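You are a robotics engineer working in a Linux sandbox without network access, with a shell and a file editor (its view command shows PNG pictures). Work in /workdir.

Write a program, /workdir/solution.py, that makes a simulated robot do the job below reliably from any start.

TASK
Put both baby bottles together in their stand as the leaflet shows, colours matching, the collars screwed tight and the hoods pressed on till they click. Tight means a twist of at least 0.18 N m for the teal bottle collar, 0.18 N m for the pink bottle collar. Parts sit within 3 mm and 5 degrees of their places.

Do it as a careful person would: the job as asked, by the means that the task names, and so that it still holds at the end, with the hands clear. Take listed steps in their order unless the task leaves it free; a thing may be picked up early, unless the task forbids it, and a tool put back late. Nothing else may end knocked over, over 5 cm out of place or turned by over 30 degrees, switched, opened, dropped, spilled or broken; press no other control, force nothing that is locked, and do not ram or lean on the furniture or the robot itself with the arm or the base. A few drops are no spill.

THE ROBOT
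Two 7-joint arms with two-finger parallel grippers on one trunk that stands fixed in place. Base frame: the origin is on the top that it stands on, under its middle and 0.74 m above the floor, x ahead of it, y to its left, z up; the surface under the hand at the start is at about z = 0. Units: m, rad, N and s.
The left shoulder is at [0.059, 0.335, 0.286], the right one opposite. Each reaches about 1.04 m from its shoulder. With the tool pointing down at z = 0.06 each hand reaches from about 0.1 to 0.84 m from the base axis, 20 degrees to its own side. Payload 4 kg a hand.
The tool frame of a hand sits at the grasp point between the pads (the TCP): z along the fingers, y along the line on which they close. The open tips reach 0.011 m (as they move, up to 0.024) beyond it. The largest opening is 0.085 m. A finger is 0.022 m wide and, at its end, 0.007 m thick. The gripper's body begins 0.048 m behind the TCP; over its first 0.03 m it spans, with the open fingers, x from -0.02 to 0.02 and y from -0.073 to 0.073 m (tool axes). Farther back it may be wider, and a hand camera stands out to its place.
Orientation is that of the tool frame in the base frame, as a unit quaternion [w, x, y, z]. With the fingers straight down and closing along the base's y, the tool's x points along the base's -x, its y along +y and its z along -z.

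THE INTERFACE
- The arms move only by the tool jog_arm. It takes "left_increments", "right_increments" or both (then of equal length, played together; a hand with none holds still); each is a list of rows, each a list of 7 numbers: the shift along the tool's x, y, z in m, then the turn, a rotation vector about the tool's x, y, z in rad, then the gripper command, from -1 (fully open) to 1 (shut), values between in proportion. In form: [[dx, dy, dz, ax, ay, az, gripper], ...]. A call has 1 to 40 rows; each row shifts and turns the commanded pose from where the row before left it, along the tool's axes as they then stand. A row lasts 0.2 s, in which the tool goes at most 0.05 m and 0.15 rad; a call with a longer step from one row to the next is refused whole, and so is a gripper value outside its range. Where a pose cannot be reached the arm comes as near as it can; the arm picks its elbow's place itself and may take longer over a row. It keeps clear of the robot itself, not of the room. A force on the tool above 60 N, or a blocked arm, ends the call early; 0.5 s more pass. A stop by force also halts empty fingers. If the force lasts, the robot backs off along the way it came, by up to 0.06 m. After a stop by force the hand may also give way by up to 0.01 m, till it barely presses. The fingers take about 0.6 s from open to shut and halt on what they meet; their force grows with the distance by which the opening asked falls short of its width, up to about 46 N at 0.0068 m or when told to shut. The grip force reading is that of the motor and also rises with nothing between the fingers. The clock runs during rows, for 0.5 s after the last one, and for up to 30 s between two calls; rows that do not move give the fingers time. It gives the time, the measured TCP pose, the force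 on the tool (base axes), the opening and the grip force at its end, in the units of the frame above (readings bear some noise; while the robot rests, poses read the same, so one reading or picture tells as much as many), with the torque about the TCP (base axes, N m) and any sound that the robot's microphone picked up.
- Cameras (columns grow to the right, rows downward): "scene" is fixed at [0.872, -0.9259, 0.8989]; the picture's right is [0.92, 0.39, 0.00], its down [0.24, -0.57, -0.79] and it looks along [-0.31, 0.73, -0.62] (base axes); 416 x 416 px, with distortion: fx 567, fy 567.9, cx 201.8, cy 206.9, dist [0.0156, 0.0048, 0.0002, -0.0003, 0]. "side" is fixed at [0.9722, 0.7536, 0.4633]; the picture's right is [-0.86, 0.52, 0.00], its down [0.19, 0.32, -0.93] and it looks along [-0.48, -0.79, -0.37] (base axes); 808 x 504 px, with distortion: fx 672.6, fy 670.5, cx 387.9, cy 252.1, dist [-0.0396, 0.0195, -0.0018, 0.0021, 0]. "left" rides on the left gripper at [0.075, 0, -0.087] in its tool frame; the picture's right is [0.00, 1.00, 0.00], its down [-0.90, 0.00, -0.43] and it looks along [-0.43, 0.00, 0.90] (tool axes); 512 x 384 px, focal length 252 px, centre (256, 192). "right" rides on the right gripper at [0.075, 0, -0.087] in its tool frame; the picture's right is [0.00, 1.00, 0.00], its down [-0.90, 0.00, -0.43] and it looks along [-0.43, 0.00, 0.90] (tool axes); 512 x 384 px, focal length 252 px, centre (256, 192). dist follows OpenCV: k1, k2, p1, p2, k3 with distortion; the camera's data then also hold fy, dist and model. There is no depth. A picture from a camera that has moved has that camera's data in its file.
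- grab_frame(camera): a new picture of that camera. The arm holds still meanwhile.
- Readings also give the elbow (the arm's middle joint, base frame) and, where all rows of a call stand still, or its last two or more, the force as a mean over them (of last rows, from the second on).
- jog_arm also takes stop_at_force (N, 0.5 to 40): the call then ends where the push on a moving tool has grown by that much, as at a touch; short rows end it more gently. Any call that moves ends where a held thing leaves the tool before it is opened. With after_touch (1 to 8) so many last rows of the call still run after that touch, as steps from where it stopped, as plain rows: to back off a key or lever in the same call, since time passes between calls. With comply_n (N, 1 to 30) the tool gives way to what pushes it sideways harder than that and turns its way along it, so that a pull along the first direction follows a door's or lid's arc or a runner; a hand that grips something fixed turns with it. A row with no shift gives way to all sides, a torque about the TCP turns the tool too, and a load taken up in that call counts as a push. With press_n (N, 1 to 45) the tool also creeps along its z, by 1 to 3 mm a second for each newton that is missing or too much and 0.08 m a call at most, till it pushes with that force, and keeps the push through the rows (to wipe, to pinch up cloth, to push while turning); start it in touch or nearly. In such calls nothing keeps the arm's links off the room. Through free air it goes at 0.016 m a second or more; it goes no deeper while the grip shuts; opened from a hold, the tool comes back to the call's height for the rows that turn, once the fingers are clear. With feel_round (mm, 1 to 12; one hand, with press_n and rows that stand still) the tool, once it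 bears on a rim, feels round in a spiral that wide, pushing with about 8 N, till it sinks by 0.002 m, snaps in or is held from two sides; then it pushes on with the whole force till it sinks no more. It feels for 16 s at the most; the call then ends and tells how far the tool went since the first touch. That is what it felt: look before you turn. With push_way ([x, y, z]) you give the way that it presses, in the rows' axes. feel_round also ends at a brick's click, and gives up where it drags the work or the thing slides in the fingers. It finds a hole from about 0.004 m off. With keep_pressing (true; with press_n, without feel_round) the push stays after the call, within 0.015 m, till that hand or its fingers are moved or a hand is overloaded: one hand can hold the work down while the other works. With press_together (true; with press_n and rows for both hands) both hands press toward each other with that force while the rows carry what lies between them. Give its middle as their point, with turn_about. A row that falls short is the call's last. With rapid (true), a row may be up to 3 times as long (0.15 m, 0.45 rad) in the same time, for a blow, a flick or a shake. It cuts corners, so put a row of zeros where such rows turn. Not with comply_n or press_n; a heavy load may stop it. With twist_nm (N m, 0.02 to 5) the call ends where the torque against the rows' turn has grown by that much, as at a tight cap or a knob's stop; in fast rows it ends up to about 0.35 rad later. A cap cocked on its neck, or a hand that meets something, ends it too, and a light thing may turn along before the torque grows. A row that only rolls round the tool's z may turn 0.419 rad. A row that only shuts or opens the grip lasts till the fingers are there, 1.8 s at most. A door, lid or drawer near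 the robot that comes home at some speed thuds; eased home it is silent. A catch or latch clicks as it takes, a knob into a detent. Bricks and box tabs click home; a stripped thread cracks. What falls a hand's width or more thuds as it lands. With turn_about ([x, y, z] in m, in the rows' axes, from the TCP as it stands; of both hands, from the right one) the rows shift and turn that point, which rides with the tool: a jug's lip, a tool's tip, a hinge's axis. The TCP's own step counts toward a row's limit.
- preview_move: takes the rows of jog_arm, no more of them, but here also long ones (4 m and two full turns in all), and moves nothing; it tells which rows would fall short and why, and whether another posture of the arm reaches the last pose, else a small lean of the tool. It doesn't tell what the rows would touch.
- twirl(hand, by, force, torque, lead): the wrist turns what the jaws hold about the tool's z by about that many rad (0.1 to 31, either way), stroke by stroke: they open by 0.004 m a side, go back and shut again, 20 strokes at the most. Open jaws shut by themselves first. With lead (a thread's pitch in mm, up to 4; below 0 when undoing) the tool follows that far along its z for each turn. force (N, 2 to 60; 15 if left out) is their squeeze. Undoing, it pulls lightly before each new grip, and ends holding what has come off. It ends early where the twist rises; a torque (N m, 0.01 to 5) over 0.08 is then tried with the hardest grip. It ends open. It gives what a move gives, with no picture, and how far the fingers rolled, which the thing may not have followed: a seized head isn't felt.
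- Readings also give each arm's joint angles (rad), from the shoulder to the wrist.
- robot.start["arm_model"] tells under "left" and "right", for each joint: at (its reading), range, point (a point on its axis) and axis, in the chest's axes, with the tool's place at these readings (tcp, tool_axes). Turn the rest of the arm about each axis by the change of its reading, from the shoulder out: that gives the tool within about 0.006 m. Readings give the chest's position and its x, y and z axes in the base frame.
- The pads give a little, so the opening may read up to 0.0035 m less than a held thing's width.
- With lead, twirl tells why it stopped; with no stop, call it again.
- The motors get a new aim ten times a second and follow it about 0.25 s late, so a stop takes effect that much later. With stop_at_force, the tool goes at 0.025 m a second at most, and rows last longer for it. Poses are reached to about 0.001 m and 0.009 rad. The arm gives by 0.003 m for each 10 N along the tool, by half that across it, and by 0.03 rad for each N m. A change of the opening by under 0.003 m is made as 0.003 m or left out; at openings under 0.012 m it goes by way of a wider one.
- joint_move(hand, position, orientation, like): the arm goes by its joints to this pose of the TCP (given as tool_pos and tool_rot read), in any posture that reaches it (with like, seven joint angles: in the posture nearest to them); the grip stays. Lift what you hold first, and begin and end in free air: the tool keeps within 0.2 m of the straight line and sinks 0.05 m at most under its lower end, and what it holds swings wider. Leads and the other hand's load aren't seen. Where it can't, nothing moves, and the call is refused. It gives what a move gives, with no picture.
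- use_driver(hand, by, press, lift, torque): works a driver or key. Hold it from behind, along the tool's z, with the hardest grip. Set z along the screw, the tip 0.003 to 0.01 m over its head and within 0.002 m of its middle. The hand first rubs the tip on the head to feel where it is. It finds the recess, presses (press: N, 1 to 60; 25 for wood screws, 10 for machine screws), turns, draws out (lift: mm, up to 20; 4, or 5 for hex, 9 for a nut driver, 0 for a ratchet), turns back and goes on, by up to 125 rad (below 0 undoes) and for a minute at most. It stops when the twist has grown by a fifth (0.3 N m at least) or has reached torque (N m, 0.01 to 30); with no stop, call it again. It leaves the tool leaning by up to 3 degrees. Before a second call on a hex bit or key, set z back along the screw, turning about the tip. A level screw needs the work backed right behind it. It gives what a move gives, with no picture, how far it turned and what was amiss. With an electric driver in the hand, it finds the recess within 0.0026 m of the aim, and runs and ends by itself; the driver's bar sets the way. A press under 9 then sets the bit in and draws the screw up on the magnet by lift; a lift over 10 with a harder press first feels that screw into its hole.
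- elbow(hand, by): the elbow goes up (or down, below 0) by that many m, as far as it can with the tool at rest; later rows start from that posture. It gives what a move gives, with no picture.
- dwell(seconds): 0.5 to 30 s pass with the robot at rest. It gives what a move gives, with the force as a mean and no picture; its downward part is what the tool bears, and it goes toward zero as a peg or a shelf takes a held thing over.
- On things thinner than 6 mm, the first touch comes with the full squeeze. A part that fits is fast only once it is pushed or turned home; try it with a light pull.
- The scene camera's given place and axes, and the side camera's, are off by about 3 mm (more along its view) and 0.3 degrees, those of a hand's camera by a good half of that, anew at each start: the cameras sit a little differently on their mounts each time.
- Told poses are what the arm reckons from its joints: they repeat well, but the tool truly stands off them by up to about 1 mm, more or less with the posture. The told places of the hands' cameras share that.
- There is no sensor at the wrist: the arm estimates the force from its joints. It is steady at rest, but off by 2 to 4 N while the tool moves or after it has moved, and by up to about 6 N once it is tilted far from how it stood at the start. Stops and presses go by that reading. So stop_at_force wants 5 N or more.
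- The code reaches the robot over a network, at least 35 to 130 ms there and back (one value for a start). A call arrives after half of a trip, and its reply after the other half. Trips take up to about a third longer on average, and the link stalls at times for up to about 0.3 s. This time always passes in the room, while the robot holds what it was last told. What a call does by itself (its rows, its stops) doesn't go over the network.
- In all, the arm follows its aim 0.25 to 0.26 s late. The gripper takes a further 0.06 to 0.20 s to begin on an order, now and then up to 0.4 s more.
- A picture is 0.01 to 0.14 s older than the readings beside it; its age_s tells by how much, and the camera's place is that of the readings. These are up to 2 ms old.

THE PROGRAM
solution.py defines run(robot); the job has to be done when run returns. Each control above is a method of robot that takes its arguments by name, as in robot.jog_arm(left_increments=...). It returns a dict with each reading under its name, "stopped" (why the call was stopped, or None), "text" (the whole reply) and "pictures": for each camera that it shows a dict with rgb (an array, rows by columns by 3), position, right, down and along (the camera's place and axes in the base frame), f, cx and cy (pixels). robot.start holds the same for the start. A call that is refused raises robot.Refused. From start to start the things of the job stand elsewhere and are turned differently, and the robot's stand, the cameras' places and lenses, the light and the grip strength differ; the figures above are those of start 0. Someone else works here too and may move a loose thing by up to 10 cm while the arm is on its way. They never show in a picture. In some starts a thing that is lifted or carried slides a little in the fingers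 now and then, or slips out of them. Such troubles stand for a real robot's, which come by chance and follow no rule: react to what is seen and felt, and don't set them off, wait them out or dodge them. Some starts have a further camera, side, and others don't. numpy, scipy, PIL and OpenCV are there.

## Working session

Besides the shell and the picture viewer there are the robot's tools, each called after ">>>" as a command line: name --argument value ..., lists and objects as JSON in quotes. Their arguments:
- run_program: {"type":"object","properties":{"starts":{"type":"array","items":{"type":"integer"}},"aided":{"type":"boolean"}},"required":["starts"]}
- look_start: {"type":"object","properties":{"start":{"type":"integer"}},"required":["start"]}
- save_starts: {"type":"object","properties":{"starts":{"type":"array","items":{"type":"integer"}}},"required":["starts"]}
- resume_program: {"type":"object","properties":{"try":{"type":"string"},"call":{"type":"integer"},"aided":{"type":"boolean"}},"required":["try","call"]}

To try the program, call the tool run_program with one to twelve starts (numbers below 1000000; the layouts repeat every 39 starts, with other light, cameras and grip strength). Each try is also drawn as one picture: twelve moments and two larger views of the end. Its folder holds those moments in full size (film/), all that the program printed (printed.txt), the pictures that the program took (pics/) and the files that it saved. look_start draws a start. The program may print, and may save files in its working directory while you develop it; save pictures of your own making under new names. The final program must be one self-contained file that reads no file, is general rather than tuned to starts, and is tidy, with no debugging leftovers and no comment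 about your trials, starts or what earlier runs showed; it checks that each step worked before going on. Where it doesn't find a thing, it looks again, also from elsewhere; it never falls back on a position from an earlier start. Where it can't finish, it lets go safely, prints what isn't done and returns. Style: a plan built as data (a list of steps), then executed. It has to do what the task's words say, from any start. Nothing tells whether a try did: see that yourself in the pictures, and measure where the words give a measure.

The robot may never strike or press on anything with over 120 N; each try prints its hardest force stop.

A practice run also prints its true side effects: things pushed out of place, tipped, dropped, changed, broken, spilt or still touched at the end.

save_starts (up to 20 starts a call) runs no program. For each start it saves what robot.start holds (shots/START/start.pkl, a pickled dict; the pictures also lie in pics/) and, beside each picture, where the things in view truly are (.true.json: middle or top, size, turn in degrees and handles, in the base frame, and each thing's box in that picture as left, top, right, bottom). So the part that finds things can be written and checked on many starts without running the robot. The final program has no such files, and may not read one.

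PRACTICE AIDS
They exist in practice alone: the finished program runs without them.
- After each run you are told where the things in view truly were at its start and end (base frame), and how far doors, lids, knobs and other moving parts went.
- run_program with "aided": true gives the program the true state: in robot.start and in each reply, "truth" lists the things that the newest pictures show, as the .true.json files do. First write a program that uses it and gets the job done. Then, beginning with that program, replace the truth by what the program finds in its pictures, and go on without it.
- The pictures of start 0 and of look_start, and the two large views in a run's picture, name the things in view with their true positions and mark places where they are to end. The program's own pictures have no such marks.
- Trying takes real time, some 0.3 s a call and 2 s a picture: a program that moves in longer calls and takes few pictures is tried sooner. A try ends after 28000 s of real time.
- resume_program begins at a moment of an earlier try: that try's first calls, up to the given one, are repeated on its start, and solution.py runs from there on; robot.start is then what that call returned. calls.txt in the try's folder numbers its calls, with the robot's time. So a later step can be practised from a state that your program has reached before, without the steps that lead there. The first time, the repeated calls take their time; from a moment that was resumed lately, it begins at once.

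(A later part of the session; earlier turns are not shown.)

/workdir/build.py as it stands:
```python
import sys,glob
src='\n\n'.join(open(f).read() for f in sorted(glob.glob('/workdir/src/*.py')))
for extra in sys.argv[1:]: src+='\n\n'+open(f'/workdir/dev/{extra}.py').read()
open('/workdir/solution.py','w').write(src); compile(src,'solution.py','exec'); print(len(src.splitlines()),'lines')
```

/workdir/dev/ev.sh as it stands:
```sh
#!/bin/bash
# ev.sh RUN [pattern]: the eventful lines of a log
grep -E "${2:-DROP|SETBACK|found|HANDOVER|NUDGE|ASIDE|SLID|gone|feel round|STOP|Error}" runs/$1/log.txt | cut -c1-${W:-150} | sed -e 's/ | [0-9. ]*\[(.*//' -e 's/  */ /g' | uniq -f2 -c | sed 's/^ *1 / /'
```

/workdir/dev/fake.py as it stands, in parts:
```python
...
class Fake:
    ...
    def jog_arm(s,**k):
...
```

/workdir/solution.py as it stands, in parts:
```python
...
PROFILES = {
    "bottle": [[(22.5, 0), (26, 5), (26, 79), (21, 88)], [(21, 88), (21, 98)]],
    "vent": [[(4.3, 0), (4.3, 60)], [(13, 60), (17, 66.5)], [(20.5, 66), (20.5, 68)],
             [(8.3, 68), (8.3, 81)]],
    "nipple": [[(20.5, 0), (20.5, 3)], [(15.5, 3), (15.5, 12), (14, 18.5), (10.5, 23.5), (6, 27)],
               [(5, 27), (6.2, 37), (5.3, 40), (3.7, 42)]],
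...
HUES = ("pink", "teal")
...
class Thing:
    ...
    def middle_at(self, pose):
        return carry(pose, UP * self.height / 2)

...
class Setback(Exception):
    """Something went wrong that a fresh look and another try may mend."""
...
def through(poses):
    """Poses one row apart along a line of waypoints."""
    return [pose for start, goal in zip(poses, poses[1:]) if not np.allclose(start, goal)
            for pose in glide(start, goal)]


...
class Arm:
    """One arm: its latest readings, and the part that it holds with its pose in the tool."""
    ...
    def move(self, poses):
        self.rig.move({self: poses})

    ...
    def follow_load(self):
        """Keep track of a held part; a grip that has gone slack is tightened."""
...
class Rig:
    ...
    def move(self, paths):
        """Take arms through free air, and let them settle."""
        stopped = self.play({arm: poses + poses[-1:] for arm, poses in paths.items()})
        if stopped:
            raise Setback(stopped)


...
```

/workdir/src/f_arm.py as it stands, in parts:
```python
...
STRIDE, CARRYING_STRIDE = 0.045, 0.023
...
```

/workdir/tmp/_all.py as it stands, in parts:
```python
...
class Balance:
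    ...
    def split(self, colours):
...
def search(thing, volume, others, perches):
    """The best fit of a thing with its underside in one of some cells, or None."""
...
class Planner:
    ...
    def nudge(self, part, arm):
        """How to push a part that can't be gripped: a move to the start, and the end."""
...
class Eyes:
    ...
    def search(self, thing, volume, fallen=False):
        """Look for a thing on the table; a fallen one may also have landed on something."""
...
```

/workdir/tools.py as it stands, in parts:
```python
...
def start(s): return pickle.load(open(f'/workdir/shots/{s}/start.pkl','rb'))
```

```bash
cd /workdir && cat > dev/butter2.py <<'E'
# dev: one part of each kind is let go at a random point of its carry, at the old or the new speed
BR=[None]; DUE={}
_move=Arm.move
def _dmove(s,poses):
    if BR[0] is None:
        BR[0]=g=np.random.default_rng(int(abs(s.rig.robot.start['left_tool_pos'][0]*s.rig.robot.start['pictures']['scene']['position'][1])*1e7))
        for k in PROFILES: DUE[k,HUES[g.integers(2)]]=[g.uniform(.06,.32),(STRIDE,CARRYING_STRIDE)[g.integers(2)]]
    part=s.load; due=part and DUE.get((part.kind,part.hue))
    if not due: return _move(s,poses)
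    path=through([s.pose]+poses,due[1])
    if not path: return
    mids=np.array([part.middle_at(p@s.seat) for p in [s.pose]+path]); went=np.cumsum(np.linalg.norm(np.diff(mids,axis=0),axis=1))
    if went[-1]<due[0]:
        due[0]-=went[-1]; return s.rig.move({s:path})
    del DUE[part.kind,part.hue]; k=int(np.searchsorted(went,due[0]))
    if k>34: s.rig.move({s:path[:k-20]}); path=path[k-20:]; mids=mids[k-20:]; k=20
    rows=s.rows((path+path[-1:]*3)[:k+2]); s.asked=min(s.girth+.014,.085)
    for r in rows[k:]: r[6]=max(1-2*s.asked/.085,-1)
    log('  DROP',part.name,'fast' if due[1]==STRIDE else 'slow','at',mids[k],'v',(mids[k+1]-mids[k])*5)
    s.rig.reply=s.rig.robot.jog_arm(**{s.side+'_increments':rows})
    s.follow_load(); raise Setback('did not drop')
Arm.move=_dmove
E
python3 build.py trace butter2 && python3 -c "import ast;ast.parse(open('solution.py').read())" && python3 -c "print([(s,s%39) for s in (5031,5057,5058,5061,5062,5064,5065,5066,5067,5068)])"
```

```text
2353 lines
[(5031, 0), (5057, 26), (5058, 27), (5061, 30), (5062, 31), (5064, 33), (5065, 34), (5066, 35), (5067, 36), (5068, 37)]
```

>>> run_program --starts '[5031,5057,5058,5061,5062,5064,5065,5066,5067,5068]' --aided true

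```text
start 5031: the program ran to its end; ended at 925 s after 565 calls; force stops 0; side effects: none; picture: runs/038_start5031/film.png
truly, at the start (base frame, m): bottle stand middle [0.457, 0.046, 0.015], turned 135.0 degrees; teal baby bottle middle [0.359, -0.176, 0.058], turned -18.0 degrees; bottle vent middle [0.371, -0.316, 0.063], turned 85.0 degrees; bottle nipple middle [0.445, -0.157, 0.026], turned 178.0 degrees; pink baby bottle middle [0.45, 0.368, 0.058], turned -179.0 degrees; bottle vent middle [0.355, 0.345, 0.063], turned 90.0 degrees; bottle nipple middle [0.45, 0.292, 0.03], turned 95.0 degrees; teal bottle collar middle [0.529, -0.183, 0.02], turned 151.0 degrees; teal bottle hood middle [0.58, -0.281, 0.034], turned -124.0 degrees; pink bottle collar middle [0.529, 0.31, 0.02], turned 170.0 degrees; pink bottle hood middle [0.578, 0.215, 0.031], turned -131.0 degrees; left bottle parts board middle [0.46, -0.273, 0.041], turned 85.0 degrees; baby bottle leaflet middle [0.185, -0.025, 0.133], turned 89.0 degrees; right bottle parts board middle [0.439, 0.295, 0.041], turned 90.0 degrees
truly, at the end (base frame, m): bottle stand middle [0.46, 0.044, 0.015], turned 134.0 degrees; teal baby bottle middle [0.498, 0.005, 0.056], turned 128.0 degrees; bottle vent middle [0.498, 0.004, 0.079], turned -70.0 degrees; bottle nipple middle [0.498, 0.005, 0.128], turned 124.0 degrees; pink baby bottle middle [0.422, 0.085, 0.056], turned -47.0 degrees; bottle vent middle [0.421, 0.085, 0.079], turned 126.0 degrees; bottle nipple middle [0.421, 0.084, 0.128], turned -156.0 degrees; teal bottle collar middle [0.498, 0.005, 0.104], turned 150.0 degrees; teal bottle hood middle [0.498, 0.005, 0.133], turned -91.0 degrees; pink bottle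 collar middle [0.422, 0.085, 0.104], turned 83.0 degrees; pink bottle hood middle [0.422, 0.085, 0.133], turned -90.0 degrees; orange t-shirt middle [0.283, 0.542, 0.033], its own corners (two of the hem, then the upper outer ends) [[0.338, 0.573, 0.006], [0.327, 0.507, 0.006], [0.302, 0.458, 0.008], [0.255, 0.566, 0.005]], the middle of its top edge [0.283, 0.48, 0.031], 21% lying open; small laundry bin middle [0.295, 0.535, 0.038], turned 90.0 degrees; right bottle parts board middle [0.439, 0.295, 0.041], turned 90.0 degrees; left bottle parts board middle [0.46, -0.273, 0.041], turned 85.0 degrees
setback: the teal bottle slipped out of the fingers
setback: the pink vent slipped out of the fingers
setback: the pink nipple slipped out of the fingers
setback: the pink collar slipped out of the fingers
setback: the pink hood slipped out of the fingers
done: both bottles are put together

start 5057: the program ran to its end; ended at 1242 s after 729 calls; force stops 0; side effects: none; picture: runs/038_start5057/film.png
truly, at the start (base frame, m): bottle stand middle [0.515, -0.029, 0.015], turned 126.0 degrees; teal baby bottle middle [0.419, -0.196, 0.058], turned 2.0 degrees; bottle vent middle [0.437, -0.333, 0.063], turned 96.0 degrees; bottle nipple middle [0.53, -0.361, 0.03], turned -147.0 degrees; pink baby bottle middle [0.427, 0.188, 0.058], turned -145.0 degrees; bottle vent middle [0.435, 0.28, 0.063], turned 90.0 degrees; bottle nipple middle [0.609, 0.342, 0.027], turned 178.0 degrees; teal bottle collar middle [0.516, -0.261, 0.02], turned 112.0 degrees; teal bottle hood middle [0.636, -0.307, 0.034], turned -4.0 degrees; pink bottle collar middle [0.512, 0.317, 0.02], turned -82.0 degrees; pink bottle hood middle [0.529, 0.136, 0.034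], turned -175.0 degrees; left bottle parts board middle [0.517, -0.275, 0.041], turned 96.0 degrees; right bottle parts board middle [0.52, 0.23, 0.041], turned 90.0 degrees; baby bottle leaflet middle [0.203, -0.032, 0.133], turned 80.0 degrees; orange t-shirt middle [0.333, 0.492, 0.033], its own corners (two of the hem, then the upper outer ends) [[0.388, 0.523, 0.006], [0.377, 0.457, 0.006], [0.352, 0.408, 0.008], [0.305, 0.516, 0.005]], the middle of its top edge [0.333, 0.43, 0.031], 21% lying open; small laundry bin middle [0.345, 0.485, 0.038], turned 90.0 degrees
truly, at the end (base frame, m): bottle stand middle [0.518, -0.029, 0.015], turned 126.0 degrees; teal baby bottle middle [0.55, -0.073, 0.056], turned -166.0 degrees; bottle vent middle [0.55, -0.073, 0.079], turned -72.0 degrees; bottle nipple middle [0.55, -0.073, 0.128], turned 136.0 degrees; pink baby bottle middle [0.487, 0.016, 0.056], turned -84.0 degrees; bottle vent middle [0.487, 0.016, 0.079], turned -71.0 degrees; bottle nipple middle [0.487, 0.017, 0.128], turned -135.0 degrees; teal bottle collar middle [0.55, -0.073, 0.104], turned -155.0 degrees; teal bottle hood middle [0.55, -0.073, 0.133], turned 28.0 degrees; pink bottle collar middle [0.487, 0.016, 0.104], turned -100.0 degrees; pink bottle hood middle [0.487, 0.016, 0.133], turned -175.0 degrees; orange t-shirt middle [0.333, 0.492, 0.033], its own corners (two of the hem, then the upper outer ends) [[0.388, 0.523, 0.006], [0.377, 0.457, 0.006], [0.352, 0.408, 0.008], [0.305, 0.516, 0.005]], the middle of its top edge [0.333, 0.43, 0.031], 21% lying open; small laundry bin middle [0.345, 0.485, 0.038], turned 90.0 degrees; left bottle parts board middle [0.517, -0.275, 0.041], turned 96.0 degrees; right bottle parts board middle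 [0.52, 0.23, 0.041], turned 90.0 degrees
setback: the pink bottle slipped out of the fingers
setback: the pink bottle has slid in the fingers
setback: the pink vent slipped out of the fingers
setback: the teal nipple slipped out of the fingers
setback: the fingers met no teal nipple
setback: the teal nipple had to be pushed into the open
setback: the teal nipple had to be pushed into the open
setback: the teal collar slipped out of the fingers
setback: the pink hood slipped out of the fingers
done: both bottles are put together

start 5058: the program ran to its end; ended at 1099 s after 622 calls; force stops 0; side effects: none; picture: runs/038_start5058/film.png
truly, at the start (base frame, m): bottle stand middle [0.432, 0.07, 0.015], turned -112.0 degrees; teal baby bottle middle [0.613, -0.159, 0.058], turned -115.0 degrees; bottle vent middle [0.43, -0.278, 0.063], turned 91.0 degrees; bottle nipple middle [0.484, -0.197, 0.03], turned 171.0 degrees; pink baby bottle middle [0.58, 0.417, 0.058], turned 50.0 degrees; bottle vent middle [0.435, 0.38, 0.063], turned 90.0 degrees; bottle nipple middle [0.497, 0.419, 0.03], turned 18.0 degrees; teal bottle collar middle [0.398, -0.186, 0.02], turned 37.0 degrees; teal bottle hood middle [0.599, -0.256, 0.034], turned 91.0 degrees; pink bottle collar middle [0.659, 0.286, 0.017], turned 0.0 degrees; pink bottle hood middle [0.533, 0.249, 0.034], turned 130.0 degrees; right bottle parts board middle [0.52, 0.33, 0.041], turned 90.0 degrees; left bottle parts board middle [0.514, -0.227, 0.041], turned 91.0 degrees; baby bottle leaflet middle [0.224, 0.026, 0.133], turned 88.0 degrees; small laundry bin middle [0.345, 0.585, 0.038], turned 90.0 degrees; orange t-shirt middle [0.333, 0.592, 0.033], its own corners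 (two of the hem, then the upper outer ends) [[0.388, 0.623, 0.006], [0.377, 0.557, 0.006], [0.352, 0.508, 0.008], [0.305, 0.616, 0.005]], the middle of its top edge [0.333, 0.53, 0.031], 21% lying open
truly, at the end (base frame, m): bottle stand middle [0.435, 0.067, 0.015], turned -114.0 degrees; teal baby bottle middle [0.457, 0.117, 0.056], turned -150.0 degrees; bottle vent middle [0.458, 0.117, 0.079], turned 27.0 degrees; bottle nipple middle [0.458, 0.117, 0.128], turned 87.0 degrees; pink baby bottle middle [0.413, 0.017, 0.056], turned 82.0 degrees; bottle vent middle [0.413, 0.017, 0.079], turned 166.0 degrees; bottle nipple middle [0.414, 0.017, 0.128], turned 117.0 degrees; teal bottle collar middle [0.457, 0.117, 0.104], turned 120.0 degrees; teal bottle hood middle [0.457, 0.117, 0.133], turned 124.0 degrees; pink bottle collar middle [0.413, 0.017, 0.104], turned -90.0 degrees; pink bottle hood middle [0.413, 0.017, 0.133], turned -34.0 degrees; orange t-shirt middle [0.333, 0.592, 0.033], its own corners (two of the hem, then the upper outer ends) [[0.388, 0.623, 0.006], [0.377, 0.557, 0.006], [0.352, 0.508, 0.008], [0.305, 0.616, 0.005]], the middle of its top edge [0.333, 0.53, 0.031], 21% lying open; small laundry bin middle [0.345, 0.585, 0.038], turned 90.0 degrees; right bottle parts board middle [0.522, 0.338, 0.041], turned 89.0 degrees; left bottle parts board middle [0.514, -0.227, 0.041], turned 91.0 degrees
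setback: the pink bottle slipped out of the fingers
setback: the pink vent slipped out of the fingers
setback: the pink vent had to be pushed into the open
setback: the teal nipple slipped out of the fingers
setback: the pink collar slipped out of the fingers
setback: the pink hood slipped out of the fingers
done: both bottles are put together

start 5061: the program ran to its end; ended at 1074 s after 619 calls; force stops 0; side effects: none; picture: runs/038_start5061/film.png
truly, at the start (base frame, m): bottle stand middle [0.562, 0.047, 0.015], turned 2.0 degrees; teal baby bottle middle [0.622, -0.11, 0.058], turned -42.0 degrees; bottle vent middle [0.461, -0.217, 0.063], turned 99.0 degrees; bottle nipple middle [0.411, -0.093, 0.03], turned 62.0 degrees; pink baby bottle middle [0.408, 0.285, 0.058], turned 74.0 degrees; bottle vent middle [0.442, 0.39, 0.063], turned 88.0 degrees; bottle nipple middle [0.652, 0.23, 0.027], turned 102.0 degrees; teal bottle collar middle [0.494, -0.139, 0.02], turned -96.0 degrees; teal bottle hood middle [0.626, -0.257, 0.031], turned -111.0 degrees; pink bottle collar middle [0.517, 0.428, 0.02], turned -111.0 degrees; pink bottle hood middle [0.616, 0.315, 0.034], turned -133.0 degrees; left bottle parts board middle [0.537, -0.154, 0.041], turned 99.0 degrees; baby bottle leaflet middle [0.229, 0.009, 0.133], turned 89.0 degrees; right bottle parts board middle [0.525, 0.337, 0.041], turned 88.0 degrees
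truly, at the end (base frame, m): bottle stand middle [0.565, 0.045, 0.015], turned 1.0 degrees; teal baby bottle middle [0.509, 0.043, 0.056], turned 154.0 degrees; bottle vent middle [0.51, 0.043, 0.079], turned -65.0 degrees; bottle nipple middle [0.51, 0.043, 0.128], turned -119.0 degrees; pink baby bottle middle [0.62, 0.045, 0.056], turned 45.0 degrees; bottle vent middle [0.62, 0.045, 0.079], turned 143.0 degrees; bottle nipple middle [0.62, 0.045, 0.128], turned -13.0 degrees; teal bottle collar middle [0.509, 0.043, 0.104], turned -118.0 degrees; teal bottle hood middle [0.509, 0.043, 0.133], turned 144.0 degrees; pink bottle collar middle [0.62, 0.045, 0.104], turned 114.0 degrees; pink bottle hood middle [0.62, 0.045, 0.133], turned -153.0 degrees; orange t-shirt middle [0.333, 0.592, 0.033], its own corners (two of the hem, then the upper outer ends) [[0.388, 0.623, 0.006], [0.377, 0.557, 0.006], [0.352, 0.508, 0.008], [0.305, 0.616, 0.005]], the middle of its top edge [0.333, 0.53, 0.031], 21% lying open; small laundry bin middle [0.345, 0.585, 0.038], turned 90.0 degrees; right bottle parts board middle [0.525, 0.337, 0.041], turned 88.0 degrees; left bottle parts board middle [0.537, -0.154, 0.041], turned 99.0 degrees
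setback: the pink bottle slipped out of the fingers
setback: the pink bottle has slid in the fingers
setback: the pink bottle has slid in the fingers
setback: the pink vent slipped out of the fingers
setback: the pink nipple slipped out of the fingers
setback: the pink collar slipped out of the fingers
setback: the teal hood slipped out of the fingers
done: both bottles are put together

start 5062: the program ran to its end; ended at 1115 s after 601 calls; force stops 0; side effects: none; picture: runs/038_start5062/film.png
truly, at the start (base frame, m): bottle stand middle [0.49, 0.059, 0.015], turned -103.0 degrees; teal baby bottle middle [0.26, -0.049, 0.058], turned 161.0 degrees; bottle vent middle [0.223, -0.11, 0.063], turned 45.0 degrees; bottle nipple middle [0.477, -0.134, 0.027], turned 57.0 degrees; pink baby bottle middle [0.599, 0.175, 0.058], turned -136.0 degrees; bottle vent middle [0.641, 0.304, 0.063], turned 51.0 degrees; bottle nipple middle [0.65, 0.118, 0.03], turned -13.0 degrees; teal bottle collar middle [0.266, -0.202, 0.02], turned 151.0 degrees; teal bottle hood middle [0.404, -0.247, 0.032], turned 26.0 degrees; pink bottle collar middle [0.706, 0.065, 0.018], turned 134.0 degrees; pink bottle hood middle [0.806, 0.172, 0.034], turned -180.0 degrees; baby bottle leaflet middle [0.313, 0.3, 0.133], turned 47.0 degrees; left bottle parts board middle [0.318, -0.134, 0.041], turned 45.0 degrees; right bottle parts board middle [0.675, 0.211, 0.041], turned 51.0 degrees
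truly, at the end (base frame, m): bottle stand middle [0.492, 0.058, 0.015], turned -104.0 degrees; teal baby bottle middle [0.505, 0.112, 0.056], turned 18.0 degrees; bottle vent middle [0.506, 0.112, 0.079], turned -98.0 degrees; bottle nipple middle [0.506, 0.111, 0.128], turned -157.0 degrees; pink baby bottle middle [0.479, 0.005, 0.056], turned -10.0 degrees; bottle vent middle [0.478, 0.004, 0.079], turned 162.0 degrees; bottle nipple middle [0.479, 0.004, 0.128], turned 50.0 degrees; teal bottle collar middle [0.505, 0.112, 0.104], turned -115.0 degrees; teal bottle hood middle [0.505, 0.112, 0.133], turned 165.0 degrees; pink bottle collar middle [0.479, 0.005, 0.104], turned 86.0 degrees; pink bottle hood middle [0.479, 0.005, 0.133], turned 138.0 degrees; baby bottle leaflet middle [0.313, 0.301, 0.133], turned 46.0 degrees; orange t-shirt middle [0.725, 0.537, 0.033], its own corners (two of the hem, then the upper outer ends) [[0.785, 0.52, 0.006], [0.731, 0.481, 0.006], [0.679, 0.464, 0.008], [0.722, 0.573, 0.005]], the middle of its top edge [0.681, 0.493, 0.031], 21% lying open; small laundry bin middle [0.728, 0.523, 0.038], turned 45.0 degrees
setback: the teal bottle slipped out of the fingers
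setback: the teal vent slipped out of the fingers
setback: the pink nipple slipped out of the fingers
setback: the pink collar slipped out of the fingers
setback: the teal hood slipped out of the fingers
done: both bottles are put together

start 5064: the program ran to its end; ended at 1513 s after 919 calls; force stops 0; side effects: teal hood on the floor; picture: runs/038_start5064/film.png
truly, at the start (base frame, m): bottle stand middle [0.467, -0.01, 0.015], turned -6.0 degrees; teal baby bottle middle [0.527, -0.315, 0.058], turned -131.0 degrees; bottle vent middle [0.451, -0.316, 0.063], turned 82.0 degrees; bottle nipple middle [0.644, -0.277, 0.03], turned -121.0 degrees; pink baby bottle middle [0.396, 0.153, 0.058], turned 110.0 degrees; bottle vent middle [0.447, 0.271, 0.063], turned 84.0 degrees; bottle nipple middle [0.617, 0.16, 0.03], turned 126.0 degrees; teal bottle collar middle [0.617, -0.198, 0.02], turned -91.0 degrees; teal bottle hood middle [0.622, -0.38, 0.034], turned 37.0 degrees; pink bottle collar middle [0.532, 0.167, 0.02], turned 84.0 degrees; pink bottle hood middle [0.57, 0.27, 0.034], turned 142.0 degrees; right bottle parts board middle [0.527, 0.212, 0.041], turned 84.0 degrees; left bottle parts board middle [0.542, -0.277, 0.041], turned 82.0 degrees; baby bottle leaflet middle [0.218, 0.021, 0.133], turned 96.0 degrees; small laundry bin middle [0.345, 0.485, 0.038], turned 90.0 degrees; orange t-shirt middle [0.333, 0.492, 0.033], its own corners (two of the hem, then the upper outer ends) [[0.388, 0.523, 0.006], [0.377, 0.457, 0.006], [0.352, 0.408, 0.008], [0.305, 0.516, 0.005]], the middle of its top edge [0.333, 0.43, 0.031], 21% lying open
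truly, at the end (base frame, m): bottle stand middle [0.47, -0.01, 0.015], turned -6.0 degrees; teal baby bottle middle [0.414, -0.005, 0.056], turned 156.0 degrees; bottle vent middle [0.414, -0.005, 0.079], turned 3.0 degrees; bottle nipple middle [0.415, -0.005, 0.128], turned 84.0 degrees; pink baby bottle middle [0.524, -0.015, 0.056], turned -92.0 degrees; bottle vent middle [0.525, -0.015, 0.079], turned -117.0 degrees; bottle nipple middle [0.524, -0.015, 0.128], turned -70.0 degrees; teal bottle collar middle [0.414, -0.005, 0.104], turned -90.0 degrees; teal bottle hood middle [0.866, -0.058, -0.712], turned 117.0 degrees; pink bottle collar middle [0.524, -0.015, 0.104], turned 65.0 degrees; pink bottle hood middle [0.524, -0.015, 0.133], turned 109.0 degrees; orange t-shirt middle [0.333, 0.492, 0.033], its own corners (two of the hem, then the upper outer ends) [[0.388, 0.523, 0.006], [0.377, 0.457, 0.006], [0.352, 0.408, 0.008], [0.305, 0.516, 0.005]], the middle of its top edge [0.333, 0.43, 0.031], 21% lying open; small laundry bin middle [0.345, 0.485, 0.038], turned 90.0 degrees; left bottle parts board middle [0.542, -0.277, 0.041], turned 82.0 degrees; right bottle parts board middle [0.527, 0.212, 0.041], turned 84.0 degrees
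setback: the teal bottle slipped out of the fingers
setback: the teal vent slipped out of the fingers
setback: the teal nipple slipped out of the fingers
setback: the teal collar slipped out of the fingers
setback: the teal hood slipped out of the fingers
setback: the teal hood is nowhere to be seen
setback: the teal hood is nowhere to be seen
setback: the teal hood is nowhere to be seen
setback: the teal hood is nowhere to be seen
setback: the teal hood is nowhere to be seen
setback: the teal hood is nowhere to be seen
setback: the teal hood is nowhere to be seen
setback: the teal hood is nowhere to be seen
setback: the teal hood is nowhere to be seen
not done: set in the teal hood; check the teal hood; press on the teal hood

start 5065: the program ran to its end; ended at 1013 s after 600 calls; force stops 0; side effects: none; picture: runs/038_start5065/film.png
truly, at the start (base frame, m): bottle stand middle [0.506, -0.018, 0.015], turned -157.0 degrees; teal baby bottle middle [0.532, -0.18, 0.058], turned -55.0 degrees; bottle vent middle [0.434, -0.336, 0.063], turned 101.0 degrees; bottle nipple middle [0.612, -0.209, 0.03], turned 120.0 degrees; pink baby bottle middle [0.338, 0.186, 0.026], turned -91.0 degrees; bottle vent middle [0.43, 0.276, 0.063], turned 92.0 degrees; bottle nipple middle [0.634, 0.314, 0.03], turned 24.0 degrees; teal bottle collar middle [0.518, -0.27, 0.02], turned 12.0 degrees; teal bottle hood middle [0.639, -0.279, 0.034], turned -160.0 degrees; pink bottle collar middle [0.527, 0.136, 0.02], turned -112.0 degrees; pink bottle hood middle [0.661, 0.243, 0.031], turned 86.0 degrees; left bottle parts board middle [0.508, -0.271, 0.041], turned 101.0 degrees; right bottle parts board middle [0.517, 0.229, 0.041], turned 92.0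 degrees; small laundry bin middle [0.345, 0.485, 0.038], turned 90.0 degrees; orange t-shirt middle [0.333, 0.492, 0.033], its own corners (two of the hem, then the upper outer ends) [[0.388, 0.523, 0.006], [0.377, 0.457, 0.006], [0.352, 0.408, 0.008], [0.305, 0.516, 0.005]], the middle of its top edge [0.333, 0.43, 0.031], 21% lying open; baby bottle leaflet middle [0.204, 0.008, 0.133], turned 96.0 degrees
truly, at the end (base frame, m): bottle stand middle [0.509, -0.019, 0.015], turned -159.0 degrees; teal baby bottle middle [0.56, 0.0, 0.056], turned 107.0 degrees; bottle vent middle [0.56, 0.0, 0.079], turned -65.0 degrees; bottle nipple middle [0.56, 0.0, 0.128], turned -23.0 degrees; pink baby bottle middle [0.458, -0.039, 0.056], turned 112.0 degrees; bottle vent middle [0.458, -0.039, 0.079], turned -133.0 degrees; bottle nipple middle [0.458, -0.039, 0.128], turned 78.0 degrees; teal bottle collar middle [0.56, 0.0, 0.104], turned -19.0 degrees; teal bottle hood middle [0.56, 0.0, 0.133], turned 174.0 degrees; pink bottle collar middle [0.458, -0.039, 0.104], turned -148.0 degrees; pink bottle hood middle [0.458, -0.039, 0.133], turned 51.0 degrees; orange t-shirt middle [0.333, 0.492, 0.033], its own corners (two of the hem, then the upper outer ends) [[0.388, 0.523, 0.006], [0.377, 0.457, 0.006], [0.352, 0.408, 0.008], [0.305, 0.516, 0.005]], the middle of its top edge [0.333, 0.43, 0.031], 21% lying open; small laundry bin middle [0.345, 0.485, 0.038], turned 90.0 degrees; left bottle parts board middle [0.508, -0.271, 0.041], turned 101.0 degrees; right bottle parts board middle [0.517, 0.229, 0.041], turned 92.0 degrees
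setback: the pink bottle slipped out of the fingers
setback: the teal vent slipped out of the fingers
setback: the pink nipple slipped out of the fingers
setback: the pink collar slipped out of the fingers
setback: the teal hood slipped out of the fingers
done: both bottles are put together

start 5066: the program ran to its end; ended at 1144 s after 734 calls; force stops 0; side effects: none; picture: runs/038_start5066/film.png
truly, at the start (base frame, m): bottle stand middle [0.506, -0.059, 0.015], turned 9.0 degrees; teal baby bottle middle [0.421, -0.189, 0.058], turned 49.0 degrees; bottle vent middle [0.435, -0.32, 0.063], turned 90.0 degrees; bottle nipple middle [0.527, -0.258, 0.03], turned 102.0 degrees; pink baby bottle middle [0.445, 0.121, 0.058], turned 54.0 degrees; bottle vent middle [0.434, 0.259, 0.063], turned 92.0 degrees; bottle nipple middle [0.63, 0.127, 0.03], turned -165.0 degrees; teal bottle collar middle [0.611, -0.291, 0.02], turned -81.0 degrees; teal bottle hood middle [0.659, -0.171, 0.03], turned 102.0 degrees; pink bottle collar middle [0.54, 0.153, 0.02], turned 126.0 degrees; pink bottle hood middle [0.604, 0.275, 0.034], turned 168.0 degrees; right bottle parts board middle [0.52, 0.211, 0.041], turned 92.0 degrees; left bottle parts board middle [0.52, -0.27, 0.041], turned 90.0 degrees; baby bottle leaflet middle [0.217, -0.04, 0.133], turned 86.0 degrees; small laundry bin middle [0.345, 0.485, 0.038], turned 90.0 degrees; orange t-shirt middle [0.333, 0.492, 0.033], its own corners (two of the hem, then the upper outer ends) [[0.388, 0.523, 0.006], [0.377, 0.457, 0.006], [0.352, 0.408, 0.008], [0.305, 0.516, 0.005]], the middle of its top edge [0.333, 0.43, 0.031], 21% lying open
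truly, at the end (base frame, m): bottle stand middle [0.51, -0.061, 0.015], turned 4.0 degrees; teal baby bottle middle [0.455, -0.065, 0.056], turned -165.0 degrees; bottle vent middle [0.456, -0.065, 0.079], turned -9.0 degrees; bottle nipple middle [0.456, -0.065, 0.128], turned -111.0 degrees; pink baby bottle middle [0.566, -0.058, 0.056], turned 166.0 degrees; bottle vent middle [0.567, -0.057, 0.079], turned -120.0 degrees; bottle nipple middle [0.566, -0.057, 0.128], turned 36.0 degrees; teal bottle collar middle [0.455, -0.065, 0.104], turned -129.0 degrees; teal bottle hood middle [0.455, -0.065, 0.133], turned 151.0 degrees; pink bottle collar middle [0.566, -0.058, 0.104], turned 51.0 degrees; pink bottle hood middle [0.566, -0.058, 0.133], turned 134.0 degrees; orange t-shirt middle [0.333, 0.492, 0.033], its own corners (two of the hem, then the upper outer ends) [[0.388, 0.523, 0.006], [0.377, 0.457, 0.006], [0.352, 0.408, 0.008], [0.305, 0.516, 0.005]], the middle of its top edge [0.333, 0.43, 0.031], 21% lying open; small laundry bin middle [0.345, 0.485, 0.038], turned 90.0 degrees; left bottle parts board middle [0.52, -0.27, 0.041], turned 90.0 degrees; right bottle parts board middle [0.52, 0.211, 0.041], turned 92.0 degrees
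setback: the teal bottle slipped out of the fingers
setback: the teal bottle doesn't go in
setback: the teal vent slipped out of the fingers
setback: the pink nipple slipped out of the fingers
setback: the pink nipple slipped out of the fingers
setback: the pink nipple slipped out of the fingers
setback: the pink nipple slipped out of the fingers
setback: the teal collar slipped out of the fingers
setback: the teal hood slipped out of the fingers
done: both bottles are put together

start 5067: the program ran to its end; ended at 1092 s after 634 calls; force stops 0; side effects: none; picture: runs/038_start5067/film.png
truly, at the start (base frame, m): bottle stand middle [0.538, -0.037, 0.015], turned 114.0 degrees; teal baby bottle middle [0.508, -0.224, 0.058], turned -83.0 degrees; bottle vent middle [0.435, -0.32, 0.063], turned 90.0 degrees; bottle nipple middle [0.402, -0.262, 0.03], turned -166.0 degrees; pink baby bottle middle [0.416, 0.127, 0.058], turned 139.0 degrees; bottle vent middle [0.43, 0.253, 0.063], turned 98.0 degrees; bottle nipple middle [0.524, 0.313, 0.03], turned 22.0 degrees; teal bottle collar middle [0.603, -0.224, 0.02], turned -88.0 degrees; teal bottle hood middle [0.652, -0.355, 0.031], turned 89.0 degrees; pink bottle collar middle [0.516, 0.23, 0.02], turned -167.0 degrees; pink bottle hood middle [0.639, 0.241, 0.034], turned -164.0 degrees; right bottle parts board middle [0.521, 0.215, 0.041], turned 98.0 degrees; baby bottle leaflet middle [0.209, -0.026, 0.133], turned 87.0 degrees; left bottle parts board middle [0.52, -0.27, 0.041], turned 90.0 degrees; small laundry bin middle [0.345, 0.485, 0.038], turned 90.0 degrees
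truly, at the end (base frame, m): bottle stand middle [0.54, -0.037, 0.015], turned 113.0 degrees; teal baby bottle middle [0.562, -0.087, 0.056], turned 65.0 degrees; bottle vent middle [0.562, -0.087, 0.079], turned -90.0 degrees; bottle nipple middle [0.562, -0.087, 0.128], turned -104.0 degrees; pink baby bottle middle [0.519, 0.013, 0.056], turned -65.0 degrees; bottle vent middle [0.519, 0.013, 0.079], turned -46.0 degrees; bottle nipple middle [0.519, 0.014, 0.128], turned 148.0 degrees; teal bottle collar middle [0.562, -0.087, 0.104], turned -158.0 degrees; teal bottle hood middle [0.562, -0.087, 0.133], turned 125.0 degrees; pink bottle collar middle [0.519, 0.013, 0.104], turned 146.0 degrees; pink bottle hood middle [0.519, 0.013, 0.133], turned 157.0 degrees; orange t-shirt middle [0.333, 0.492, 0.033], its own corners (two of the hem, then the upper outer ends) [[0.388, 0.523, 0.006], [0.377, 0.457, 0.006], [0.352, 0.408, 0.008], [0.305, 0.516, 0.005]], the middle of its top edge [0.333, 0.43, 0.031], 21% lying open; small laundry bin middle [0.345, 0.485, 0.038], turned 90.0 degrees; left bottle parts board middle [0.52, -0.27, 0.041], turned 90.0 degrees; right bottle parts board middle [0.52, 0.216, 0.041], turned 98.0 degrees
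setback: the pink bottle slipped out of the fingers
setback: the pink bottle is nowhere to be seen
setback: the pink vent slipped out of the fingers
setback: the teal nipple slipped out of the fingers
setback: the teal collar slipped out of the fingers
setback: the pink hood slipped out of the fingers
done: both bottles are put together

start 5068: the program ran to its end; ended at 899 s after 469 calls; force stops 0; side effects: none; picture: runs/038_start5068/film.png
truly, at the start (base frame, m): bottle stand middle [0.531, -0.114, 0.015], turned -83.0 degrees; teal baby bottle middle [0.395, -0.315, 0.058], turned 156.0 degrees; bottle vent middle [0.435, -0.42, 0.063], turned 90.0 degrees; bottle nipple middle [0.655, -0.476, 0.026], turned 21.0 degrees; pink baby bottle middle [0.492, 0.079, 0.058], turned 178.0 degrees; bottle vent middle [0.452, 0.176, 0.063], turned 89.0 degrees; bottle nipple middle [0.55, 0.237, 0.027], turned -141.0 degrees; teal bottle collar middle [0.53, -0.325, 0.02], turned 90.0 degrees; teal bottle hood middle [0.615, -0.317, 0.034], turned 138.0 degrees; pink bottle collar middle [0.623, 0.151, 0.02], turned 89.0 degrees; pink bottle hood middle [0.664, 0.228, 0.03], turned -101.0 degrees; right bottle parts board middle [0.536, 0.124, 0.041], turned 89.0 degrees; baby bottle leaflet middle [0.224, -0.054, 0.133], turned 93.0 degrees; left bottle parts board middle [0.52, -0.37, 0.041], turned 90.0 degrees; orange t-shirt middle [0.333, 0.392, 0.033], its own corners (two of the hem, then the upper outer ends) [[0.388, 0.423, 0.006], [0.377, 0.357, 0.006], [0.352, 0.308, 0.008], [0.305, 0.416, 0.005]], the middle of its top edge [0.333, 0.33, 0.031], 21% lying open; small laundry bin middle [0.345, 0.385, 0.038], turned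 90.0 degrees
truly, at the end (base frame, m): bottle stand middle [0.534, -0.113, 0.015], turned -83.0 degrees; teal baby bottle middle [0.526, -0.059, 0.056], turned -176.0 degrees; bottle vent middle [0.525, -0.058, 0.08], turned 83.0 degrees; bottle nipple middle [0.567, -0.327, 0.028], turned 32.0 degrees; pink baby bottle middle [0.541, -0.168, 0.056], turned 149.0 degrees; bottle vent middle [0.541, -0.168, 0.079], turned -4.0 degrees; bottle nipple middle [0.542, -0.168, 0.128], turned -88.0 degrees; teal bottle collar middle [0.529, -0.324, 0.02], turned 91.0 degrees; teal bottle hood middle [0.616, -0.317, 0.034], turned 138.0 degrees; pink bottle collar middle [0.541, -0.168, 0.104], turned 132.0 degrees; pink bottle hood middle [0.541, -0.168, 0.133], turned -136.0 degrees; orange t-shirt middle [0.333, 0.392, 0.033], its own corners (two of the hem, then the upper outer ends) [[0.388, 0.423, 0.006], [0.377, 0.357, 0.006], [0.352, 0.308, 0.008], [0.305, 0.416, 0.005]], the middle of its top edge [0.333, 0.33, 0.031], 21% lying open; small laundry bin middle [0.345, 0.385, 0.038], turned 90.0 degrees; left bottle parts board middle [0.52, -0.37, 0.041], turned 90.0 degrees
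setback: the pink bottle slipped out of the fingers
setback: the pink bottle has slid in the fingers
setback: the teal vent slipped out of the fingers
setback: the teal nipple slipped out of the fingers
setback: there is no way to get at the teal nipple
setback: there is no way to get at the teal nipple
setback: there is no way to get at the teal nipple
setback: there is no way to get at the teal nipple
setback: there is no way to get at the teal nipple
setback: there is no way to get at the teal nipple
setback: there is no way to get at the teal nipple
setback: there is no way to get at the teal nipple
setback: there is no way to get at the teal nipple
setback: the pink collar slipped out of the fingers
not done: set in the teal nipple; check the teal nipple; set in the teal collar; check the teal collar; screw tight the teal collar; set in the teal hood; check the teal hood; press on the teal hood
```

```bash
cd /workdir
cat > dev/travel.py <<'E'
import re,glob,sys,numpy as np
R=[]
for p in sorted(sum([glob.glob(f'/workdir/runs/{q}_*/log.txt') for q in sys.argv[1:]],[])):
    L=open(p).read().splitlines(); num=lambda s:np.array(s.split(),float)
    for i,l in enumerate(L):
        m=re.search(r'DROP (\w+) (\w+) (\w+) at \[(.*)\] v \[(.*)\]',l)
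        if not m: continue
        f=[x for x in L[i+1:] if ' found ' in x or 'DROP' in x][:1]; g=f and re.search(r'found \w+ \[(.*?)\]',f[0])
        a,v=num(m[4]),num(m[5]); d=(num(g[1])-a)[:2] if g else np.array([9.,0]); s=np.linalg.norm(v[:2])
        R.append((m[3],m[2],s,np.linalg.norm(d),d@v[:2]/max(s,1e-6),a,p.split('/')[-2]))
for r in sorted(R,key=lambda r:(r[0],r[3])):
    if r[3]>.12: print(r[0],r[1],'v %.2f went %.3f along %.3f'%r[2:5],r[5],r[6])
for k in('fast','slow'):
    for name,sel in(('moving',lambda r:r[2]>.04),('rising',lambda r:r[2]<=.04)):
        X=[r for r in R if r[0]==k and sel(r)]
        if X: print(k,name,len(X),'v %.2f'%np.mean([r[2] for r in X]),'went',np.percentile([r[3] for r in X],[25,50,75,90]).round(3),'along %.3f'%np.median([r[4] for r in X]))
E
python3 dev/travel.py 038; for s in 5066 5067 5068; do echo == $s; dev/ev.sh 038_start$s | head -40; done
```

```text
fast vent v 0.20 went 0.129 along 0.088 [0.45  0.203 0.158] 038_start5057
fast hood v 0.20 went 0.178 along 0.178 [ 0.402 -0.128  0.168] 038_start5062
fast hood v 0.20 went 9.000 along -5.164 [ 0.623 -0.381  0.14 ] 038_start5064
slow bottle v 0.09 went 0.120 along -0.018 [0.455 0.141 0.158] 038_start5057
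slow hood v 0.07 went 0.172 along 0.129 [0.539 0.202 0.173] 038_start5031
slow hood v 0.09 went 0.183 along 0.172 [ 0.626 -0.257  0.146] 038_start5061
slow vent v 0.09 went 0.196 along -0.193 [0.427 0.139 0.16 ] 038_start5031
slow vent v 0.06 went 0.232 along 0.222 [ 0.449 -0.291  0.156] 038_start5064
fast moving 15 v 0.19 went [0.066 0.081 0.1   0.158] along 0.062
fast rising 4 v 0.00 went [0.001 0.003 0.004 0.004] along 0.000
slow moving 29 v 0.09 went [0.027 0.063 0.085 0.174] along 0.008
slow rising 1 v 0.00 went [0.001 0.001 0.001 0.001] along 0.000
== 5066
  76.0 #52 DROP teal bottle slow at [ 0.433 -0.186 0.144] v [0.063 0.018 0.035]
  78.6 #54 SETBACK the teal bottle slipped out of the fingers
  104.5 #75 found loose [ 0.441 -0.184 0.058] err -0.4 -0.9 -0.3 tilt 0/0
  153.0 #95 feel round: foot z 13.8 [-2.9 1.5 1.8]
  154.2 #96 SETBACK the teal bottle doesn't go in
  158.3 #100 ASIDE right
  263.0 #170 DROP teal vent slow at [ 0.434 -0.236 0.158] v [-0. 0.061 0.002]
  268.2 #173 SETBACK the teal vent slipped out of the fingers
  296.1 #194 found loose [ 0.335 -0.186 0.014] err -0.6 -0.8 -0.4 tilt 77/77
  312.1 #204 HANDOVER right
  373.6 #238 DROP pink nipple slow at [0.629 0.127 0.09 ] v [0. 0. 0.094]
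  378.4 #242 SETBACK the pink nipple slipped out of the fingers
  403.7 #263 found loose [0.628 0.127 0.03 ] err -0.7 0.1 -0.0 tilt 0/0
  418.8 #274 STOP stopped in row 11 (left hand): the held thing left the tool; the commanded pose is now the measured one
  423.4 #276 SETBACK the pink nipple slipped out of the fingers
  449.2 #297 found loose [0.586 0.029 0.012] err -0.3 0.8 0.4 tilt 111/111
  472.5 #313 HANDOVER left
  472.5 #314 STOP stopped in row 17 (left hand): the held thing left the tool; the commanded pose is now the measured one
  476.6 #314 SETBACK the pink nipple slipped out of the fingers
  506.9 #337 found loose [ 0.446 -0.238 0.022] err -0.2 -0.4 0.8 tilt 110/111
  523.8 #349 HANDOVER right
  538.6 #357 STOP stopped in row 1 (left hand): the held thing left the tool; the commanded pose is now the measured one
  548.2 #362 STOP stopped in row 7 (left hand): the held thing left the tool; the commanded pose is now the measured one
  552.2 #363 SETBACK the pink nipple slipped out of the fingers
  586.3 #386 found loose [ 0.365 -0.149 0.012] err -0.6 -1.3 0.2 tilt 111/111
  604.7 #398 HANDOVER right
  627.3 #406 STOP stopped in row 1 (right hand): the held thing left the tool; the commanded pose is now the measured one
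  845.5 #537 DROP teal collar fast at [ 0.61 -0.292 0.126] v [-0.177 0.115 0.077]
  848.3 #539 SETBACK the teal collar slipped out of the fingers
  873.8 #560 found loose [ 0.556 -0.257 0.019] err -1.1 -0.8 -0.8 tilt 0/0
 1061.3 #675 DROP teal hood fast at [ 0.547 -0.173 0.166] v [-0.139 -0.002 0.026]
 1065.9 #678 SETBACK the teal hood slipped out of the fingers
 1091.5 #699 found loose [ 0.461 -0.179 0.034] err -0.6 -1.0 0.0 tilt 0/0
== 5067
  34.3 #26 DROP pink bottle slow at [0.458 0.125 0.151] v [ 0.1 -0.005 0.034]
  37.3 #28 SETBACK the pink bottle slipped out of the fingers
  127.8 #79 SETBACK the pink bottle is nowhere to be seen
  185.2 #100 found loose [0.518 0.164 0.058] err 1.2 -0.4 0.3 tilt 0/0
  281.6 #160 DROP pink vent fast at [0.465 0.188 0.158] v [ 0.085 -0.162 0.006]
  287.4 #163 SETBACK the pink vent slipped out of the fingers
  314.4 #184 found loose [0.453 0.122 0.017] err 0.8 -0.6 -1.0 tilt 84/85
  333.0 #194 HANDOVER left
  485.7 #278 DROP teal nipple fast at [ 0.403 -0.261 0.09 ] v [0. 0. 0.094]
  491.0 #282 SETBACK the teal nipple slipped out of the fingers
  517.6 #303 found loose [ 0.404 -0.261 0.03 ] err 1.9 0.8 0.0 tilt 0/0
  708.8 #414 DROP teal collar slow at [ 0.526 -0.152 0.191] v [ 0.045 0.078 -0. ]
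  711.8 #416 SETBACK the teal collar slipped out of the fingers
  737.7 #437 found loose [ 0.489 -0.225 0.02 ] err 1.6 1.3 -0.2 tilt 180/180
  759.3 #451 HANDOVER right
  826.6 #473 feel round: foot z 101.7 [-1.2 -9. 3. ]
  938.7 #537 DROP pink hood slow at [0.514 0.134 0.209] v [-0.07 -0.059 0.038]
  944.6 #540 SETBACK the pink hood slipped out of the fingers
  969.2 #560 found loose [0.499 0.103 0.033] err 1.3 -0.2 1.0 tilt 20/19
== 5068
  41.7 #27 DROP pink bottle slow at [0.481 0.016 0.164] v [-0.015 -0.104 -0. ]
  45.7 #29 SETBACK the pink bottle slipped out of the fingers
  80.6 #53 found loose [0.494 0.103 0.036] err -1.0 -0.8 0.6 tilt 89/90
  95.0 #63 HANDOVER left
  108.2 #67 in hand 2 err 0.3 -1.8 -1.4 tilt 47/48 unmoved 0.34 best 0.52 of 45 err 0.3 -1.8 -1.4 tilt 47/48 w 0.0503 gf 50.4 SLID [ 1.6 -1.2 3.4] 2
  108.2 #67 SETBACK the pink bottle has slid in the fingers
  112.8 #71 ASIDE left
  147.6 #86 HANDOVER left
  338.7 #173 DROP teal vent slow at [ 0.436 -0.421 0.156] v [-0.004 0.111 0.001]
  342.4 #176 SETBACK the teal vent slipped out of the fingers
  368.8 #197 found loose [ 0.434 -0.42 0.062] err 0.3 -2.4 -0.7 tilt 0/0
  482.1 #259 DROP teal nipple slow at [ 0.601 -0.383 0.152] v [-0.055 0.095 0.01 ]
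  488.6 #263 SETBACK the teal nipple slipped out of the fingers
  515.0 #284 found loose [ 0.568 -0.329 0.028] err 0.7 -2.0 0.5 tilt 91/91
      9  515.0 #284 SETBACK there is no way to get at the teal nipple
  629.4 #332 DROP pink collar fast at [0.587 0.092 0.139] v [-0.088 -0.145 0.035]
  632.6 #334 SETBACK the pink collar slipped out of the fingers
  660.6 #355 found loose [0.566 0.058 0.019] err -0.5 0.2 -0.5 tilt 0/0
  706.6 #374 STOP stopped in row 10 (left hand): it sank and bears again, or is held from two sides; the commanded pose is now the measured one
  709.4 #374 feel round: foot z 100.1 [-2.1 -0.1 2.9]
```

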